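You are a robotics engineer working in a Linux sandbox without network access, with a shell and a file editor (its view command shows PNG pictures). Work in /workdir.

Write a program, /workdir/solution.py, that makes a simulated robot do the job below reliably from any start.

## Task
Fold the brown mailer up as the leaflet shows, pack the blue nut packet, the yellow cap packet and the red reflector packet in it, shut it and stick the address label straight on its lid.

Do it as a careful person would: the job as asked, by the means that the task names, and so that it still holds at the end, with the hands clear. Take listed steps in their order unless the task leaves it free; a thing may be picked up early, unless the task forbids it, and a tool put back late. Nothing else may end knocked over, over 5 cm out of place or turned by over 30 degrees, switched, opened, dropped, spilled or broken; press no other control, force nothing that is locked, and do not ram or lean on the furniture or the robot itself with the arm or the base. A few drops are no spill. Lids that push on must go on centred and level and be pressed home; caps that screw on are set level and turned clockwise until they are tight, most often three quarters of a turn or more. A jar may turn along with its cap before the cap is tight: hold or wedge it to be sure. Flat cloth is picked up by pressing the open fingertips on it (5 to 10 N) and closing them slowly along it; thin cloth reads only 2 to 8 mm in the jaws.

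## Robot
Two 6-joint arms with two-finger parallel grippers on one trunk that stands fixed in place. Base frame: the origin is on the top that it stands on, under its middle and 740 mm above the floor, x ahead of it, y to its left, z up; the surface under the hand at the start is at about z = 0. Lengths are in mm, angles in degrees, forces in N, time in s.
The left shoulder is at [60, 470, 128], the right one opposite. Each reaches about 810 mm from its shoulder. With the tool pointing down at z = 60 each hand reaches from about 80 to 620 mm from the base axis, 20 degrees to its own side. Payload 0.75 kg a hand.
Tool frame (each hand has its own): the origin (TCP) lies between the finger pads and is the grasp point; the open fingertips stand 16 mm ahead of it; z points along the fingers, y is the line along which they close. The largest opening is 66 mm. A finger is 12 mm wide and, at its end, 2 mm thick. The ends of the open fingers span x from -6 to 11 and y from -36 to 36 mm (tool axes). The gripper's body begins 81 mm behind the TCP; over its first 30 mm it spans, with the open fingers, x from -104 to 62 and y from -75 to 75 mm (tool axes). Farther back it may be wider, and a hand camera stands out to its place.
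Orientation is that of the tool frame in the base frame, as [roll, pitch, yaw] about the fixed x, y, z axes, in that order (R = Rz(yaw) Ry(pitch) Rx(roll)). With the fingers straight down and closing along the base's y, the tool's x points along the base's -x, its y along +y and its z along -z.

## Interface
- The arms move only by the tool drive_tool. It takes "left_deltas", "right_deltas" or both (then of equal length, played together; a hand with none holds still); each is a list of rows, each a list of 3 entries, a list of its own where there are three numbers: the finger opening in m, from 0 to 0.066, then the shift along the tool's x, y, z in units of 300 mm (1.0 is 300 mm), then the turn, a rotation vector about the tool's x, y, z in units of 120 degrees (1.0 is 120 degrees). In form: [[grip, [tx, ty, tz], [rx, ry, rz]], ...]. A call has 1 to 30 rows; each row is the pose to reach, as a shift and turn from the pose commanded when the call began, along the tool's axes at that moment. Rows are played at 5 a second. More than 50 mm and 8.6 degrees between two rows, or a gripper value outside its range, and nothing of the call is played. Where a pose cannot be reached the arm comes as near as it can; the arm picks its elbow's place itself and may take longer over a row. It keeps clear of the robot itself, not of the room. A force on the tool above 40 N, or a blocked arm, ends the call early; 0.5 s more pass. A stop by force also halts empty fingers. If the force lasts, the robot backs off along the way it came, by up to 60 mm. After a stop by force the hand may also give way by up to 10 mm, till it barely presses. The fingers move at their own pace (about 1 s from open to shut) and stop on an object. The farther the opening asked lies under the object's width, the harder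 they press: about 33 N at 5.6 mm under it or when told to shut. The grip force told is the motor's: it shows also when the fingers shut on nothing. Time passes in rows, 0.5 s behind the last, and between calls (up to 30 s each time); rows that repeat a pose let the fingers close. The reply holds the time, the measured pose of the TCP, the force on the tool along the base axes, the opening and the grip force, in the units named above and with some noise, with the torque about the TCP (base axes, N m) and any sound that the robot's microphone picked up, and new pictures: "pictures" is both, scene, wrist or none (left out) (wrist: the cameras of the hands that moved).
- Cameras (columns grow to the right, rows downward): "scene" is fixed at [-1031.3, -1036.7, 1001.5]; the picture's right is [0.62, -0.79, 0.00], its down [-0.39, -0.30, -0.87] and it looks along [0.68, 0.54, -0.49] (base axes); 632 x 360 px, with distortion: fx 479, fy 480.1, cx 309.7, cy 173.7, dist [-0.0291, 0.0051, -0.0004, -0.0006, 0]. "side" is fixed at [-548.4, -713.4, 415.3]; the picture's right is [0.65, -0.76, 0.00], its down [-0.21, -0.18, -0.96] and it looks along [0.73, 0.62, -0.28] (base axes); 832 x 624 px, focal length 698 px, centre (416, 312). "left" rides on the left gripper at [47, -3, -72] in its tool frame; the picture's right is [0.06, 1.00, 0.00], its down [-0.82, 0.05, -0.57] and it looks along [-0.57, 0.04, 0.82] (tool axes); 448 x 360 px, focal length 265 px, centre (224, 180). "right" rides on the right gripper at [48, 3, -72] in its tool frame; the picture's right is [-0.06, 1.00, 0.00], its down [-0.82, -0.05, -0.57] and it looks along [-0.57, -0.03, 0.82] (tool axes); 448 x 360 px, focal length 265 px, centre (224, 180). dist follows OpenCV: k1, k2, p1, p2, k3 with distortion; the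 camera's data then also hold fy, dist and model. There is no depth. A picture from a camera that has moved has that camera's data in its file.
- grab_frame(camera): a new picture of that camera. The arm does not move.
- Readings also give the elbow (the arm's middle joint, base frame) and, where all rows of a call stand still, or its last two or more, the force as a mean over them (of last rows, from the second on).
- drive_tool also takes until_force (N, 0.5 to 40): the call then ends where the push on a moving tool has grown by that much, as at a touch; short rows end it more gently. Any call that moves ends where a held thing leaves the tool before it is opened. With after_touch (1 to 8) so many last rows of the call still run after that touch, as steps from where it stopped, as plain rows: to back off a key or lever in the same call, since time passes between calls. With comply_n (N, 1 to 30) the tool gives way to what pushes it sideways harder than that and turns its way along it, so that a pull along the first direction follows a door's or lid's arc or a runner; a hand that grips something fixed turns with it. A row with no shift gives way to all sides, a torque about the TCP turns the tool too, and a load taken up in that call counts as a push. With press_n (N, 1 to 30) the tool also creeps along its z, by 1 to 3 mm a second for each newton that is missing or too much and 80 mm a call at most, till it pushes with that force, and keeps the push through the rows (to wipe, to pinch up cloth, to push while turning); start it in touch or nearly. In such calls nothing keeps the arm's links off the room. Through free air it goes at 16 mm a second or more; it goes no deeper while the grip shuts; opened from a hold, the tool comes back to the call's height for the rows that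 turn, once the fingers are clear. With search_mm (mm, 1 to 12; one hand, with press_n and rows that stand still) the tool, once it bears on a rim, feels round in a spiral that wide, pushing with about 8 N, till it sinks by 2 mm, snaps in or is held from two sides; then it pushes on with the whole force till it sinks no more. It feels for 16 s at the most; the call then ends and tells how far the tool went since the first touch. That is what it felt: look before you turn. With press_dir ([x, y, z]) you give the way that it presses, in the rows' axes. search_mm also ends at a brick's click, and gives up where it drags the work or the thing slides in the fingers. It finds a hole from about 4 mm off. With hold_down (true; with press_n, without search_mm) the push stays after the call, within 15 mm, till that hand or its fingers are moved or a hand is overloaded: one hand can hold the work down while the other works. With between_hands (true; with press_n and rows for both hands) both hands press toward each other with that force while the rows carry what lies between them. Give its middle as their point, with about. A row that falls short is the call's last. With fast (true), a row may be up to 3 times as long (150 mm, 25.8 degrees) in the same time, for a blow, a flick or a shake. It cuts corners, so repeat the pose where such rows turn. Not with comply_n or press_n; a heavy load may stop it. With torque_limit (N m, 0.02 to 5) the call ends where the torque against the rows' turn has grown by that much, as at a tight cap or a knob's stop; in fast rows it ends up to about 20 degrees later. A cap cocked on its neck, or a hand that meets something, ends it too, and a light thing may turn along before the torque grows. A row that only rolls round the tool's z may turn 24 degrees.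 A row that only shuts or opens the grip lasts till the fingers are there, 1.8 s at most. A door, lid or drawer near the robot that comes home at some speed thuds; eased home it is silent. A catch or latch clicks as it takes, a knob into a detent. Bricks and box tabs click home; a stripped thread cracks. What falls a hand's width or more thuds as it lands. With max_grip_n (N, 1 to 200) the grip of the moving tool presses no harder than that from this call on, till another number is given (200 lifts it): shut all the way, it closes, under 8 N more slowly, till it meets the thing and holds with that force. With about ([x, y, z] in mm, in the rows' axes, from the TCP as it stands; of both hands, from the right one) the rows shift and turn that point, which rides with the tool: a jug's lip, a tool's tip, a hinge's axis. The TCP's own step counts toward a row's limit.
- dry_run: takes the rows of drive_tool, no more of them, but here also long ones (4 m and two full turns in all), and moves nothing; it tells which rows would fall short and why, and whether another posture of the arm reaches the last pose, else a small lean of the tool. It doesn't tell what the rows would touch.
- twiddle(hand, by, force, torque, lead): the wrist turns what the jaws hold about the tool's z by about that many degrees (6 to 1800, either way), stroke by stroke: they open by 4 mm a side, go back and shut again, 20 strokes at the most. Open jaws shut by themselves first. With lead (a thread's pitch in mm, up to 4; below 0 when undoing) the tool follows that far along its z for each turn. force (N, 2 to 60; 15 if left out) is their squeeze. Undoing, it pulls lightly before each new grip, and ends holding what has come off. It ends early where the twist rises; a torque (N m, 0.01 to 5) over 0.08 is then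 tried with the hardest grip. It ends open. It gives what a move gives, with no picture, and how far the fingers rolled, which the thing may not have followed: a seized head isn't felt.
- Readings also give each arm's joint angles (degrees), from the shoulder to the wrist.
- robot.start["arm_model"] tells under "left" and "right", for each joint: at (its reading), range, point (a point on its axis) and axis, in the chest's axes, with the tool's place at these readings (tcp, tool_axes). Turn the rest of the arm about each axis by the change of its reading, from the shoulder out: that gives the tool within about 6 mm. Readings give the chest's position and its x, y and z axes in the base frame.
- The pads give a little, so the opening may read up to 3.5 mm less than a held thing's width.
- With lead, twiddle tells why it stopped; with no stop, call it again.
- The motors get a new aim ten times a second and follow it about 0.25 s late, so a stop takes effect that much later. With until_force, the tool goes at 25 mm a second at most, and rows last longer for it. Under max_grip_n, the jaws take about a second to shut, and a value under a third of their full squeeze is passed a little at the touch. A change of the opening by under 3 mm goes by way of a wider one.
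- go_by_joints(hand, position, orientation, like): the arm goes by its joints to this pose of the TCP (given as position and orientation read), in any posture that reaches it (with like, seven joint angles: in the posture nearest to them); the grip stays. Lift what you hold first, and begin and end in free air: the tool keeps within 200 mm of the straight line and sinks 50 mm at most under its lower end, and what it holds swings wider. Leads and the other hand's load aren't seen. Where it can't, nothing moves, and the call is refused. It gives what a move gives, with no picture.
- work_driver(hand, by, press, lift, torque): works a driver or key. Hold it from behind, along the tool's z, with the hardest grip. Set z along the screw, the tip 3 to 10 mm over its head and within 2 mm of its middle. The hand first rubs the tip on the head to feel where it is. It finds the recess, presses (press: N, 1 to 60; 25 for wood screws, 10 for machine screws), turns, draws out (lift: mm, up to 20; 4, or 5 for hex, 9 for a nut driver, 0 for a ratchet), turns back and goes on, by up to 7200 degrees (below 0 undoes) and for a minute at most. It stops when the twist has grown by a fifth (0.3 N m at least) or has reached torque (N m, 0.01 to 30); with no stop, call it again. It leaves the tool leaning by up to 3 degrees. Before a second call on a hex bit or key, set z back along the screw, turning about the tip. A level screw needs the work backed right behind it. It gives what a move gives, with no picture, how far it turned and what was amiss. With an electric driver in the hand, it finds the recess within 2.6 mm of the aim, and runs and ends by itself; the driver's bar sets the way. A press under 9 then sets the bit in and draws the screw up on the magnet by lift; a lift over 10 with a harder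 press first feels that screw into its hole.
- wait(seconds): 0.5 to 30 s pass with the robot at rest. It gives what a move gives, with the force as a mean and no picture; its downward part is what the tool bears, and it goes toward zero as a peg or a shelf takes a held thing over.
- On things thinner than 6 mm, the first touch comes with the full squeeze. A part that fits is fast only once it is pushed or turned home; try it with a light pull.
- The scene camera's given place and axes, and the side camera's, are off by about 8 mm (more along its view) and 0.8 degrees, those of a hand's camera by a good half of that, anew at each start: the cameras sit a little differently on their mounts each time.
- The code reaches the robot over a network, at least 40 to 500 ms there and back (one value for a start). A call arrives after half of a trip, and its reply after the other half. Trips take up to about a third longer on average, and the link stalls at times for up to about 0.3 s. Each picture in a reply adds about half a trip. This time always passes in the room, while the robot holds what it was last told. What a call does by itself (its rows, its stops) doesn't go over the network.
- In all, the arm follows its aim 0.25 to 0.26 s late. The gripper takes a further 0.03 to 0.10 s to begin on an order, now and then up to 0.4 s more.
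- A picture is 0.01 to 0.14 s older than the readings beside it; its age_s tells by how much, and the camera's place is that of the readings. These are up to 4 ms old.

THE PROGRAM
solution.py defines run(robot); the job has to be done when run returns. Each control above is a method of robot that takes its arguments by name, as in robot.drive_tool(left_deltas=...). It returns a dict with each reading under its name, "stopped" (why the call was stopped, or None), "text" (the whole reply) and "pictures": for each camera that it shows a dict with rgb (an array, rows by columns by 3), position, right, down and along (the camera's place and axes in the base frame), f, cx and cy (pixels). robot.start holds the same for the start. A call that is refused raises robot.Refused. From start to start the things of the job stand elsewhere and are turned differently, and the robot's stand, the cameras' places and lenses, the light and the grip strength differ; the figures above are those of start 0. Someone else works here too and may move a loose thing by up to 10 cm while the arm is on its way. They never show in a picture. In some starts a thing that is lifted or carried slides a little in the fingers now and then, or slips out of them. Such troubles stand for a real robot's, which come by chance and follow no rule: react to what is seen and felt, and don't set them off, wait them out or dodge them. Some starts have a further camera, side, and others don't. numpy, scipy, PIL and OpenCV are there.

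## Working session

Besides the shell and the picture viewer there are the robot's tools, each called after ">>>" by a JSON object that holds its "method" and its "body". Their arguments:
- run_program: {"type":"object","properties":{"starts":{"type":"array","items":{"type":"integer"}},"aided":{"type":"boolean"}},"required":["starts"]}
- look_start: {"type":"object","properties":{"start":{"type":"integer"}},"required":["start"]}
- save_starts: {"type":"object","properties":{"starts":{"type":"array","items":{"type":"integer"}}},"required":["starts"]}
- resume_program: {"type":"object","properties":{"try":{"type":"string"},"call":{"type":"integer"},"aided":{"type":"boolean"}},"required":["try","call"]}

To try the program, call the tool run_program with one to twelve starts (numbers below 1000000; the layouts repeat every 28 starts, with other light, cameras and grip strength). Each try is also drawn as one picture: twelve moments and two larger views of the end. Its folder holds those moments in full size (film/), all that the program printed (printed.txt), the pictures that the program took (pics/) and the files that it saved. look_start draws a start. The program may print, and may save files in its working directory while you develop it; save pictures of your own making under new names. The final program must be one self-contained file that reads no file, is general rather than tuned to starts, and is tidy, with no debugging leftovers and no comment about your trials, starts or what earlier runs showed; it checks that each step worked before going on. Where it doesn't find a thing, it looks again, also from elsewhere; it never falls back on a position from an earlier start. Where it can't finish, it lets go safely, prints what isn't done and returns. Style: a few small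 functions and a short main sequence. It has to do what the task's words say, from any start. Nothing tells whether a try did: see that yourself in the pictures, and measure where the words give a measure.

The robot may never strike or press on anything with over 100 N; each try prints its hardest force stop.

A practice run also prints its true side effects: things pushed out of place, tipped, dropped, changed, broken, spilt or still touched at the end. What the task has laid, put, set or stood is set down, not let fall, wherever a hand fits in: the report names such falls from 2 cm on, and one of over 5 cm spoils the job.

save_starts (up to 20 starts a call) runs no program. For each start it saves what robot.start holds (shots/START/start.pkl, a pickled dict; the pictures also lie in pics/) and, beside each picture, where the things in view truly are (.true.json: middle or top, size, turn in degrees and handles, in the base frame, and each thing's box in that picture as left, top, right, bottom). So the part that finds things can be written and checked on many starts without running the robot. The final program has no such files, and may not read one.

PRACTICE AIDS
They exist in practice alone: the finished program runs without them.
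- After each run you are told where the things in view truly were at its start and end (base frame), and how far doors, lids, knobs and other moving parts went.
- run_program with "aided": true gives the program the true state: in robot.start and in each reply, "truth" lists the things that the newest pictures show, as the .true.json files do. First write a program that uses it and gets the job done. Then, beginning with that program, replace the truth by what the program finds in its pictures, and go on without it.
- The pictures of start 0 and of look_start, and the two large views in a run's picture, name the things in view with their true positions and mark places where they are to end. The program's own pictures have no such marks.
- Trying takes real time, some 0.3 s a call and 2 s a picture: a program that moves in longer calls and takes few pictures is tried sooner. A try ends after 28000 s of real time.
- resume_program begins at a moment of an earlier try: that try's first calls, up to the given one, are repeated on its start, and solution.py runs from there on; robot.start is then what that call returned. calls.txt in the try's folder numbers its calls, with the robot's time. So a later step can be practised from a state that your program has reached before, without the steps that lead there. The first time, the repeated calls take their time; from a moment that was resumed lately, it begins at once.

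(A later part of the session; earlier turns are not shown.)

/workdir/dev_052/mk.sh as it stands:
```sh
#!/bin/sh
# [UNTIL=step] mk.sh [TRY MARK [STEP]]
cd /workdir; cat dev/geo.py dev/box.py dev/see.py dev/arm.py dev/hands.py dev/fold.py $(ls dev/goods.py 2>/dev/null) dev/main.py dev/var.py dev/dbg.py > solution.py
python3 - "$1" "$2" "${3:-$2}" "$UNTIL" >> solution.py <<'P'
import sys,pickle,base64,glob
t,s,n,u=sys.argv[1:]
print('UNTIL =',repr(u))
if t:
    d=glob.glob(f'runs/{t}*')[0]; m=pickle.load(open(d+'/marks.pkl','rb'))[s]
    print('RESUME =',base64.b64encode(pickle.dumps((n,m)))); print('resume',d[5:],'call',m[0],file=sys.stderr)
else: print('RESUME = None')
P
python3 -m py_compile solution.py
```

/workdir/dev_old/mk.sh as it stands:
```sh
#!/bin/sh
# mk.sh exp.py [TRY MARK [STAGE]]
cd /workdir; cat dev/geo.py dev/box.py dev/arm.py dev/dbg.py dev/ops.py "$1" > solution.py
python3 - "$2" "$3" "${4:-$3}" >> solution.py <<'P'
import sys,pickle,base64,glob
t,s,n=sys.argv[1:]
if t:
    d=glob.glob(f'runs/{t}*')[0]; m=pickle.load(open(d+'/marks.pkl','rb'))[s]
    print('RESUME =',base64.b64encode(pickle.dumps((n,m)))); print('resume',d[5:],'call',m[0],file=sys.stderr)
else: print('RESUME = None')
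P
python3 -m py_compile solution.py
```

```bash
cd /workdir; ls; ls dev; wc -l dev/*.py; cat dev/mk.sh
```

```text
__pycache__
bundle.pkl
cal.pkl
dev
dev_052
dev_old
fing.pkl
parts.py
pics
runs
shots
solution.py
start0
tab.py
arm.py
box.py
chk.py
dbg.py
dry.py
dryx.py
fold.py
geo.py
goods.py
hands.py
main.py
mk.sh
mont.py
off.py
old
see.py
t.py
var.py
  188 dev/arm.py
   67 dev/box.py
   81 dev/chk.py
  103 dev/dbg.py
   61 dev/dry.py
    9 dev/dryx.py
  453 dev/fold.py
  123 dev/geo.py
  174 dev/goods.py
  156 dev/hands.py
   53 dev/main.py
   15 dev/mont.py
   37 dev/off.py
  356 dev/see.py
    7 dev/t.py
    1 dev/var.py
 1884 total
#!/bin/sh
# [UNTIL=step] mk.sh [TRY:MARK[:STEP] ...]
cd /workdir; cat dev/geo.py dev/box.py dev/see.py dev/arm.py dev/hands.py dev/fold.py dev/goods.py dev/main.py dev/var.py dev/dbg.py > solution.py
python3 - "$UNTIL" "$@" >> solution.py <<'P'
import sys,pickle,base64,glob
u,*R=sys.argv[1:]
print('UNTIL =',repr(u)); out=[]
for r in R:
    t,s,*n=r.split(':'); d=glob.glob(f'runs/{t}')[0]; m=pickle.load(open(d+'/marks.pkl','rb'))[s]
    out.append((n[0] if n else s,m)); print('resume',d[5:],'call',m[0],file=sys.stderr)
print('RESUME =',base64.b64encode(pickle.dumps(out)) if out else None)
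P
python3 -m py_compile solution.py
```

```bash
cd /workdir; cat dev/fold.py
```

```text
# ---------------------------------------------------------------- folding

SURVEY = {'left': ((270, 100, 250, 60), (170, 340, 330, 90), (260, 380, 240, 15), (160, 350, 340, 165), (175, 160, 250, -165)),
          'right': ((310, -130, 240, 75), (180, -90, 330, 165), (260, -20, 270, 110), (215, 50, 320, -45))}


def survey(rig, box):
    """Finds the flat blank, and learns from it where the hands truly are."""
    box.place[:] = 150, 100, 0
    seen = search(box, [rig.scene()], 250, 180) > .7
    if not seen:
        box.place[:] = 150, 100, 0
    for arm in rig.arms:
        watch(rig, box, arm)
    if not seen and search(box, rig.views(rig.left), 250, 180) < .7:
        raise Trouble('the flat mailer is not to be seen')
    views = []
    for arm in rig.arms:
        for *eye, heading in SURVEY[arm.side]:
            travel(rig, arm, looking(arm, eye, apply(box.pose, (60, 0, 0)), heading), grip=OPEN, over=0)
            views += rig.views(arm)
        watch(rig, box, arm)
        rig.grip(arm, 12)
        views += rig.views(arm)
        rig.grip(arm, OPEN)
    calibrate(rig.arms, box, views)
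    for arm in rig.arms:
        arm.aim = arm.aim._replace(pose=arm.pose)
    if support(box, views)[1] < .8:
        raise Trouble('the pictures of the flat mailer do not agree')


def lever(rig, arm, crease, length, s, top):
    """One finger presses beside a flat flap's crease, the other takes its edge, and the hand rolls."""
    def span(tilt, gap, z=2.5):
        return crease @ hand((-3.5, 0, z), 180, tilt, finger=s * gap / 2, roll=90 - 90 * s)
    gap, tilt = length + 3, 2.8
    rig.go(arm, span(tilt, length + 7, 14), span(tilt, length + 7, 8), mm=12, free=True)
    arm.bearing = 20 * s
    rig.go(arm, span(tilt, length + 7), (span(tilt, length + 7), -16 * UP), mm=3)
    bear(rig, arm, 22)
    try:
        rig.go(arm, *[span(tilt, gap)] * 6, grip=length - 14, max_grip_n=8)
        bear(rig, arm, 22)
        for goal in (-10, -22, -35, -top):
            if arm.gap < length - 4:
                break
            tilt = goal
            rig.go(arm, span(tilt, gap), degrees=2)
            bear(rig, arm, 22, 1)
        rig.go(arm, (span(tilt / 2, gap), -10 * UP), degrees=3)
    except Stopped:
        pass
    rig.go(arm, (span(tilt / 2, OPEN, 9), 0 * UP), *[span(tilt / 2, OPEN, 9)] * 2, span(tilt / 2, OPEN, 50), grip=OPEN, max_grip_n=200)
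    arm.bearing = 0
    return tilt


def prise(rig, box, name, crease, length, s, top):
    """Breaks a flat flap's crease, so that its edge stands off the table."""
    for _ in range(5):
        if box.angles[name] > 11:
            return
        approach(rig, box, rig.left, crease @ hand((-3.5, 0, 22), 180, 2.8, finger=s * (length + 7) / 2, roll=90 - 90 * s),
                 grip=length + 7, over=40 if apart(rig.left.goal, box.pose @ crease) < 90 else 120)
        tilt = lever(rig, rig.left, box.pose @ crease, length, s, top)
        box.expect(10, **{name: max(-tilt * .48, 0)})
        if not look(rig, box):
            inspect(rig, box)
    if box.angles[name] <= 11:
        raise Trouble(f'the {name} flap would not lift')


def in_plane(point, inward, s):
    """The tool in a flat panel's plane, its fingertips at point."""
    return hand((*point, CARD / 2), inward, 90, roll=90 - 90 * s)


def local(box, panel, **angles):
    return inv(box.pose) @ box.frame(panel, **angles)


def drag(rig, box, place):
    """Each hand presses its fingertips on the flat blank, and together they draw it to a place."""
    def hold(arm, at):
        point, heading, tilt = ((50, 60, CARD), 110, 0) if arm is rig.left else ((150, -85, CARD), 85, 30)
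        return hand(apply(planar(*at), point), heading, tilt)

    def pull(arm, path):
        spots = [hold(arm, at) for at in path]
        return [(B, 7.5 * unit(B[:3, 3] - A[:3, 3]) - 13 * UP) for A, B in zip(spots, spots[1:])]
    for slack in (1, 1, 1.3, 1.6, 2):
        if np.all(np.abs(box.place - place) < np.array([10, 8, 3.5]) * slack):
            return
        for arm in rig.arms:
            press(rig, arm, hold(arm, box.place), 11)
        path = np.linspace(box.place, place, int(np.max(np.abs(box.place - place) / (6, 6, 2))) + 3)
        box.place[:] = place
        rig.move({arm: pull(arm, path) for arm in rig.arms})
        let_up(rig, *rig.arms, mm=60)
        watch(rig, box, rig.right)
        if not look(rig, box):
            inspect(rig, box)
    raise Trouble('the blank would not slide')


def front_wall(rig, box):
    """Lifts the front wall where its ears pass the robot's post and shoulder, and folds it far over: it springs back."""
    arm, grasp, clear = rig.left, in_plane((-100.5, 45), 0, 1), np.array([92, 200, 0])

    def at(angle, place=clear):
        return planar(*place) @ local(box, 'front', front=angle) @ grasp
    if box.angles['front'] < 30:
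        drag(rig, box, (88, 211, 2))
        prise(rig, box, 'front', planar(-56.5, 45, 180), 59, 1, 38)
    first = max(box.angles['front'], 36)
    pinch(rig, box, arm, local(box, 'front', front=first) @ grasp, 44, 30, 90, check=first > 36, side=(-28, 0, 3) if first < 50 else None)
    aside, box.place[:] = box.place - clear, clear
    box.expect(15, front=55)
    rig.go(arm, *[at(a, clear + aside * max(1 - (a - first) / 40, 0)) for a in steps(first, 130, 5)], push=-3 * UP)
    box.expect(8, front=83, left_front_ear=-8, right_front_ear=-8)
    with suppress(Stopped):
        rig.go(arm, (at(136), -9 * UP), (at(150), -13 * UP), degrees=3)
        for _ in range(6):
            if arm.pose[2, 3] > at(149)[2, 3]:
                rig.go(arm, push=arm.aim.push - UP * min(34 - arm.force[2], 7))
    box.place[:] = 52, 205, 0
    rig.go(arm, (at(135), -4 * UP), *[at(a) for a in steps(130, 86, 6)])
    rig.go(arm, at(86, box.place), mm=8, degrees=2)
    release(rig, arm, 40, 25)


def back_wall(rig, box):
    """Draws the tuck flap over the base, which folds the back wall, while the other hand holds the blank down."""
    arm, grasp = rig.left, in_plane((252, -10), 180, -1)

    def at(back, lid, tuck):
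        return box.frame('tuck', back=back, lid=lid, tuck=tuck) @ grasp
    if box.angles['back'] < 10:
        prise(rig, box, 'tuck', planar(225, 0, 0), 52, -1, 45)
    press(rig, rig.right, box.pose @ hand((25, -172, CARD), 120, 33), 25)
    first = box.angles['back']
    lift = [at(a, np.interp(a, (0, 30), (0, 12)), np.interp(a, (0, 40, 110, 140), (56, 30, 10, 5))) for a in steps(first, 144, 4)]
    pinch(rig, box, arm, inv(box.pose) @ lift[0], 52, 30, 90 + 2 * first, check=False, side=None if first > 10 else (20, 0, 5))
    box.expect(8, back=74, tuck=20, left_back_ear=-4, right_back_ear=-4)
    box.angles['lid'] = 3
    rig.go(arm, *lift, *[lift[-1]] * 2, mm=15)
    rig.go(arm, *[at(a, np.interp(a, (78, 144), (2, 12)), np.interp(a, (78, 144), (20, 5))) for a in steps(144, 78, 5)])
    release(rig, arm, 35, 25)
    let_up(rig, rig.right, mm=120)


def grab_front(rig, box, check=True):
    pose = local(box, 'front') @ in_plane((-89, 72), -20, 1)
    return pinch(rig, box, rig.left, pose, 36, check=check)


def grab_back(rig, box, check=True):
    """Pinches the back wall's end of the lid, from the left."""
    box.angles['back'] = max(box.angles['back'], 70)
    return pinch(rig, box, rig.left, local(box, 'back') @ aimed((103, 76, CARD / 2), (.42, 1, 0), (1, 0, 0)), 56, 80, check=check)


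def grab_side(rig, box, arm, x=-15, lean=0., check=True):
    """Pinches the finished side wall on the hand's own side."""
    pose = aimed((x, SIGN[arm.side] * 94.6, 32 + 25 * lean), (-lean, 0, 1), (-1, 0, 0))
    return pinch(rig, box, arm, pose, 34, 50, 130, check)


# For each small flap the strokes that fold it: (its angle, the hand's lean outward, its lean inward, its roll).
STROKES = {
    'right_back_ear': [[(0, .9, -.1, -14), (30, .9, 0, -14), (60, .9, .28, -14), (90, .75, .55, -14), (166, .5, .8, -14)]],
    'right_front_ear': [[(0, .35, 0, -20), (60, .5, .17, 0), (164, .5, .42, 0)]],
    'left_back_ear': [[(0, 1, -.35, 20), (75, 1.1, .35, -25)], [(22, .25, .9, 100), (168, .3, .9, 100)]],
    'left_front_ear': [[(0, .3, 0, -50), (80, .4, -.12, -70), (120, .4, -.05, -80), (160, .3, .2, -90)]],
    'left_wing': [[(48, .6, .2, 0), (85, .55, .5, 0), (170, .6, 1.25, 65)]],
    'right_wing': [[(48, .6, .2, 10), (85, .6, .5, 20), (170, .8, 1.25, 75)]]}


def sprung(angle):
    """Where a flap comes to rest that was folded to this angle."""
    return max(.545 * (angle - 8), 0)


def stroke_pose(box, flap, stroke, angle, off=3.):
    parent, crease, _, _ = PANELS[flap]
    W, (along, r) = box.frame(parent), {'front': (-78.5, 40), 'back': (78.5, 40), 'lid': (162, 37)}[parent]
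    out, up, inward = W[:3, 1] * np.sign(crease[1]), W[:3, 0] * np.sign(along), W[:3, 2]
    angles, *columns = np.array(stroke).T
    lean_out, lean_in, roll = (np.interp(angle, angles, c) for c in columns)
    a, roll = np.radians([angle, roll])
    tip = (apply(W, (along, crease[1], CARD / 2)) + out * (r * np.cos(a) + off * np.sin(a))
           + inward * (r * np.sin(a) - off * np.cos(a)))
    return aimed(tip, up + out * lean_out + inward * lean_in, inward * np.sin(roll) - out * np.cos(roll))


def fold_flap(rig, box, arm, flap):
    """Pushes an ear or a wing round with the fingertips, so far that it springs back to square."""
    for stroke in STROKES[flap][-1 if box.angles[flap] > 30 else 0:]:
        def at(angle, off=3.):
            return stroke_pose(box, flap, stroke, angle, off)
        first, top = stroke[0][0], stroke[-1][0]
        outside = back(at(first, 24), 50) if first else shift(*box.way(0, SIGN[arm.side] * 25, 40)) @ at(0, 28)
        travel(rig, arm, outside, grip=0, over=85)
        rig.go(arm, at(first, 24 - first / 2), free=True)
        box.expect(12, **{flap: sprung(top)})
        rig.go(arm, *[at(a) for a in steps(first, top, 6)], mm=8)
        rig.go(arm, *[at(a) for a in steps(top, sprung(top) - 18, 10)], back(at(sprung(top) - 18, 8), 50), mm=12)


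def ears(rig, box, arm):
    holder = rig.other(arm)
    if arm is rig.right:
        held = slide(rig, box, holder, grab_front(rig, box), (228, 194, 0))
    else:
        held = slide(rig, box, holder, grab_side(rig, box, holder), (224, 54, 0))
    for wall in ('back', 'front'):
        if box.angles[f'{arm.side}_{wall}_ear'] < 72:
            fold_flap(rig, box, arm, f'{arm.side}_{wall}_ear')
    if arm is rig.right:
        stand_up(rig, box, 'front', slide(rig, box, holder, held, (213, 165, 0)))
    release(rig, holder)


def side_hand(box, s, tip, tilt, finger, roll=0):
    """The hand over a side wall, closing across it; finger: how far outward of its middle the fingertip at tip is."""
    return aimed(tip, UP + box.way(0, s, 0) * np.tan(np.radians(tilt)), (box.pose @ turn('z', roll))[:3, 0] * -1, finger * -s)


def rolling(box, s, angle, tilt=35., finger=33., roll=0):
    """The hand whose fingertip pushes the side flap, for the sum of the flap's three angles."""
    outer, over = min(angle, 90), max(angle - 90, 0)
    side, top = SIDES[s < 0], min(over / 2, 66)
    F = box.frame(side + '_inner', **{side + '_outer': outer, side + '_top': top, side + '_inner': over - top})
    return side_hand(box, s, apply(F, (-15, s * np.interp(angle, (90, 170, 270), (200, 207, 190)), -1)), tilt, finger, roll)


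def raise_side(rig, box, arm, held):
    """The holder tips the mailer, so that a finger gets under the side flap and stands it up."""
    holder, s = rig.other(arm), SIGN[arm.side]
    edge, roll = (221, 0) if s < 0 else (-100, 25)

    def tipped(share):
        return box.pose @ turn('x', s * share * np.degrees(np.arcsin(68 / (221 + abs(edge)))), (0, edge, 0))

    def at(angle):
        return rolling(box, s, angle, roll=np.interp(angle, (35, 92), (roll, 0)))
    aside, hook = shift(*box.way(0, 34, 0)), side_hand(box, s, apply(tipped(1), (-15, s * 199, -26)), 35, 33, roll)
    rig.go(holder, (holder.goal, 0 * UP), (aside if s < 0 else np.eye(4)) @ tipped(1) @ held, degrees=1.5, mm=6)
    travel(rig, arm, hook if s < 0 else aside @ hook, grip=OPEN, over=160)
    rig.move({holder: [tipped(1) @ held], arm: [hook]}, mm=8)
    shares = np.linspace(.1, 1, 10)
    rig.move({holder: [tipped(1 - t) @ held for t in shares], arm: [blend(hook, at(35), t) for t in shares]})
    rig.go(holder, push=-8 * UP)
    box.expect(15, **{arm.side + '_outer': 40})
    rig.go(arm, *[at(a) for a in steps(35, 92, 5)], mm=10)


def astride_side(box, s, tilt, gap, y=99.5, z=35.):
    """The hand across a side wall, the outer fingertip at y, z."""
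    return side_hand(box, s, apply(box.pose, (-15, s * y, z)), tilt, gap / 2)


# The stages of closing a roll: the hand's tilt, its opening, and the height of the fingertip behind the wall.
ROLL = ((33, 52, 49), (22, 52, 42), (14, 44, 39), (5, 36, 37), (-4, 20, 35))


def roll_over(rig, box, arm):
    """Pushes the standing side flap over the ears, and changes fingers on it."""
    s = SIGN[arm.side]
    rig.go(arm, *[rolling(box, s, a, np.interp(a, (90, 150), (35, 40))) for a in steps(92, 150, 5)], mm=10)
    rig.go(arm, *[(rolling(box, s, 150, 40, g / 2), None, g) for g in steps(OPEN, 0, 9)])
    rig.go(arm, rolling(box, s, 150, 18, 0), *[(rolling(box, s, 150, 18, -g / 2), None, g) for g in steps(0, OPEN, 9)])
    rig.go(arm, astride_side(box, s, 26, OPEN, 114, 53), *[(astride_side(box, s, t, g, 48 + g, z), None, g)
                                                           for t, g, z in ((29, 60, 51), (31, 56, 50), ROLL[0])], mm=4)


def gather(rig, box, arm):
    """Takes a roll that has sprung open between the fingers, and stands it up again."""
    s = SIGN[arm.side]
    travel(rig, arm, astride_side(box, s, 28, OPEN, 160, 85), grip=OPEN, over=160)
    rig.go(arm, astride_side(box, s, 28, OPEN, 160, 42), astride_side(box, s, 28, OPEN, 140, 40), mm=6)
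    rig.go(arm, astride_side(box, s, 30, 52, 124, 44), astride_side(box, s, *ROLL[0][:2], 96.5, ROLL[0][2]), grip=52, mm=5)


def close_roll(rig, box, arm, y):
    """One fingertip backs the wall at y while the other turns the flap down inside it; then they squeeze the two together."""
    s = SIGN[arm.side]
    for first, last in zip(ROLL, ROLL[1:]):
        stages = [(tilt, 4 * round(gap / 4), z) for tilt, gap, z in np.linspace(first, last, 5)[1:]]
        with suppress(Slipped):
            rig.go(arm, *[(astride_side(box, s, tilt, gap, y, z), None, gap) for tilt, gap, z in stages])
    rig.go(arm, *[(astride_side(box, s, -5, 16), -3 * UP)] * 4, grip=0, max_grip_n=22)
    if arm.gap > 24:
        raise Trouble('the roll has not gone down inside the ears')


def work_in(rig, box, arm, clicks):
    """Leans the squeezing hand out, which lifts the tabs over the base, and back. Tells whether they have clicked in."""
    s = SIGN[arm.side]
    for lean in (12, 15, 15):
        for tilt in (3, lean, 4, -4) if arm.gap > 9.3 else (3, -5):
            with suppress(Slipped):
                rig.go(arm, astride_side(box, s, tilt, arm.gap), grip=0, degrees=3, max_grip_n=22)
        if rig.clicks >= clicks + 2 or arm.gap < 9.3:
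            break
    return rig.clicks >= clicks + 2


def press_home(rig, box, arm, clicks):
    """Lets go of the rolled wall and, unless its tabs have clicked in, presses on its top."""
    s, T, y = SIGN[arm.side], arm.goal, apply(inv(box.pose) @ arm.pose, TIP)[1]

    def over(height, tilt=4):
        return side_hand(box, s, apply(box.pose, (-15, y - s * 1.5, 63 + height)), tilt, 0)
    if rig.clicks < clicks + 2:
        rig.go(arm, T, (T, -18 * UP), (T, -18 * UP), max_grip_n=14)
        rig.go(arm, (T, -10 * UP), T, max_grip_n=7)
    rig.go(arm, *[(T, None, 16)] * 3, (T, 0 * UP, 24), back(T, 34), over(45, 12), max_grip_n=200)
    if rig.clicks < clicks + 2:
        rig.go(arm, *[over(45, 12)] * 3, over(14), grip=0, free=True)
        rig.go(arm, over(0), (over(0), -22 * UP), over(0), mm=3)
        rig.go(arm, (over(0), 0 * UP), over(5), over(45, 12))
    if rig.clicks >= clicks + 2:
        box.locked.add(arm.side)
        box.expect(3, front=91, back=85, **{arm.side + '_' + name: angle for name, angle in
                                             (('front_ear', 90), ('back_ear', 90), ('outer', 90), ('top', 83), ('inner', 97))})


def stand_up(rig, box, wall, held, slack=0):
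    """The left hand turns the front or back wall that it holds upright, to its stop or slack degrees short of it."""
    arm, (_, crease, axis, _) = rig.left, PANELS[wall]

    def turned(degrees):
        return box.pose @ turn(axis, degrees, (*crease, CARD / 2))
    rig.go(arm, (turned(92 - box.angles[wall]) @ held, -7 * UP), degrees=3)
    if slack:
        lag = box.way(1, 0, 0) @ (arm.pose - arm.goal)[:3, 3]
        rig.go(arm, shift(*box.way(lag, 0, 0)) @ turned(-slack) @ inv(box.pose) @ arm.goal)
    box.expect(5, **{wall: 84})


def side_wall(rig, box, arm, held, meanwhile=lambda: None):
    """Rolls a side wall up and in."""
    fresh = box.angles[arm.side + '_outer'] < 25
    if fresh:
        raise_side(rig, box, arm, held)
    meanwhile()
    box.expect(15, **{arm.side + '_outer': 51, arm.side + '_top': 42, arm.side + '_inner': 55})
    (roll_over if fresh else gather)(rig, box, arm)
    close_roll(rig, box, arm, 100 if fresh else 97)


def right_wall(rig, box):
    """The roll only goes home over upright ears, so the left hand stands up whichever wall leans."""
    holder, arm, clicks = *rig.arms, rig.clicks
    held = grab_back(rig, box)
    side_wall(rig, box, arm, held, lambda: stand_up(rig, box, 'back', held, 1.5))
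    if not work_in(rig, box, arm, clicks):
        release(rig, holder, 80)
        stand_up(rig, box, 'front', grab_front(rig, box, check=False))
        work_in(rig, box, arm, clicks)
    press_home(rig, box, arm, clicks)
    release(rig, holder, 80)


def left_wall(rig, box):
    arm, holder, clicks = *rig.arms, rig.clicks
    side_wall(rig, box, arm, slide(rig, box, holder, grab_side(rig, box, holder), (240, 62, 8)))
    work_in(rig, box, arm, clicks)
    press_home(rig, box, arm, clicks)
    if 'left' in box.locked:
        rig.go(arm, shift(-30, 60, 0) @ arm.goal)
        slide(rig, box, holder, inv(box.pose) @ holder.goal, (228, 54, 0))
    release(rig, holder)


def wing(rig, box, arm):
    """Breaks a wing's crease in a pinch (a push would bend the lid instead), then pushes it round."""
    holder, s, flap = rig.other(arm), SIGN[arm.side], arm.side + '_wing'

    def at(angle):
        return local(box, flap, **{flap: angle}) @ aimed((187, s * 117, CARD / 2), (1, s * .55, 0), (0, -s, 0))
    grab_side(rig, box, holder, *((-24, .4) if s > 0 else ()))
    rig.go(holder, push=-10 * UP)
    box.unsure['lid'] = 3
    inspect(rig, box, arm)
    if box.angles[flap] < 50:
        first = box.angles[flap]
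        pinch(rig, box, arm, at(first), 30, 50, 230, check=False)
        box.expect(12, **{flap: sprung(110)})
        rig.go(arm, *[box.pose @ at(a) for a in (*steps(first, 110, 5), *steps(110, 61, 6))])
        release(rig, arm, 45, 20)
        rig.go(arm, shift(*box.way(0, s * 40, 0)) @ arm.goal)
    fold_flap(rig, box, arm, flap)
    rig.go(arm, shift(*box.way(-30, s * 40, 0)) @ arm.goal)
    release(rig, holder)
    rig.go(holder, shift(*box.way(-30, -s * 60, 0)) @ holder.goal)


def tuck(rig, box):
    """Bends the tuck flap, and by it the lid, so that the lid leans over the box."""
    arm, holder = rig.arms

    def at(lid, angle):
        return box.frame('tuck', lid=lid, tuck=angle) @ in_plane((250, 35), 210, -1)
    grab_side(rig, box, holder, -24, .4)
    rig.go(holder, push=-10 * UP)
    inspect(rig, box, arm)
    lid, first = box.angles['lid'], box.angles['tuck']
    pinch(rig, box, arm, inv(box.pose) @ at(lid, first), 44, 55, check=False)
    box.expect(10, tuck=54)
    rig.go(arm, *[at(lid, a) for a in (*steps(first, 105, 5), *steps(105, 45, 6))])
    release(rig, holder)
    rig.go(holder, shift(*box.way(-30, -60, 0)) @ holder.goal)
    watch(rig, box, holder)
    box.expect(10, lid=26)
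    rig.go(arm, *[(at(a, 45), -7 * UP) for a in steps(lid, 55, 2.5)])
    rig.go(arm, *[(at(a, 56), 0 * UP) for a in steps(50, 33, 4)])
    release(rig, arm, 95, 24)


def shut(rig, box):
    """With the right hand behind the box, one finger steers the tuck flap in, and the other presses the lid down."""
    arm, stop = rig.arms

    def astride(tip, finger, gap):
        return aimed(tip, box.way(-.27, 0, 1), box.way(0, -1, 0), finger * gap / 2)

    def closing(a):
        share = np.interp(a, (lid, level - 38), (0, 1))
        tip = apply(box.frame('tuck', lid=a, tuck=angle + (120 - angle) * share), (261, 0, 0))
        return astride(tip, -1, 44), box.way(6, 0, -2) * share
    lid, angle, level = box.angles['lid'], box.angles['tuck'], 180 - box.angles['back']
    behind = box.pose @ aimed((60, 0, 45), (.75, -.6, 1), (0, 1, 0))
    travel(rig, stop, shift(*box.way(20, -20, 50)) @ behind, grip=0, over=250)
    rig.go(stop, shift(*box.way(10, 0, 0)) @ behind, behind, mm=15)
    travel(rig, arm, shift(0, 0, 30) @ closing(lid)[0], grip=44, over=230)
    rig.go(arm, closing(lid)[0], mm=10)
    box.expect(15, lid=45, tuck=50)
    path = [closing(a) for a in steps(lid, level - 38, 2)]
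    rig.move({arm: path, stop: [(behind, box.way(-3, 0, 0) * t) for t in np.linspace(0, 1, len(path))]})
    rig.go(arm, *[closing(a) for a in steps(level - 38, level - 21, 2)])
    rear = apply(arm.goal, TIP + (0, 22, 0))
    rig.move({arm: [(astride(rear, 1, g), -2 * UP, g) for g in steps(44, OPEN, 4)], stop: [(behind, 0 * UP)]})
    spot = apply(inv(box.frame('lid', lid=level - 21)), rear) * (1, 1, 0)
    rig.go(arm, *[astride(apply(box.frame('lid', lid=a), spot), 1, OPEN) for a in steps(level - 21, level, 2)])
    rig.go(arm, push=-10 * UP)
    box.expect(15, lid=92, tuck=86, back=88)
    let_up(rig, arm, mm=90)
    rig.go(stop, shift(*box.way(20, -20, 120)) @ stop.goal)
```

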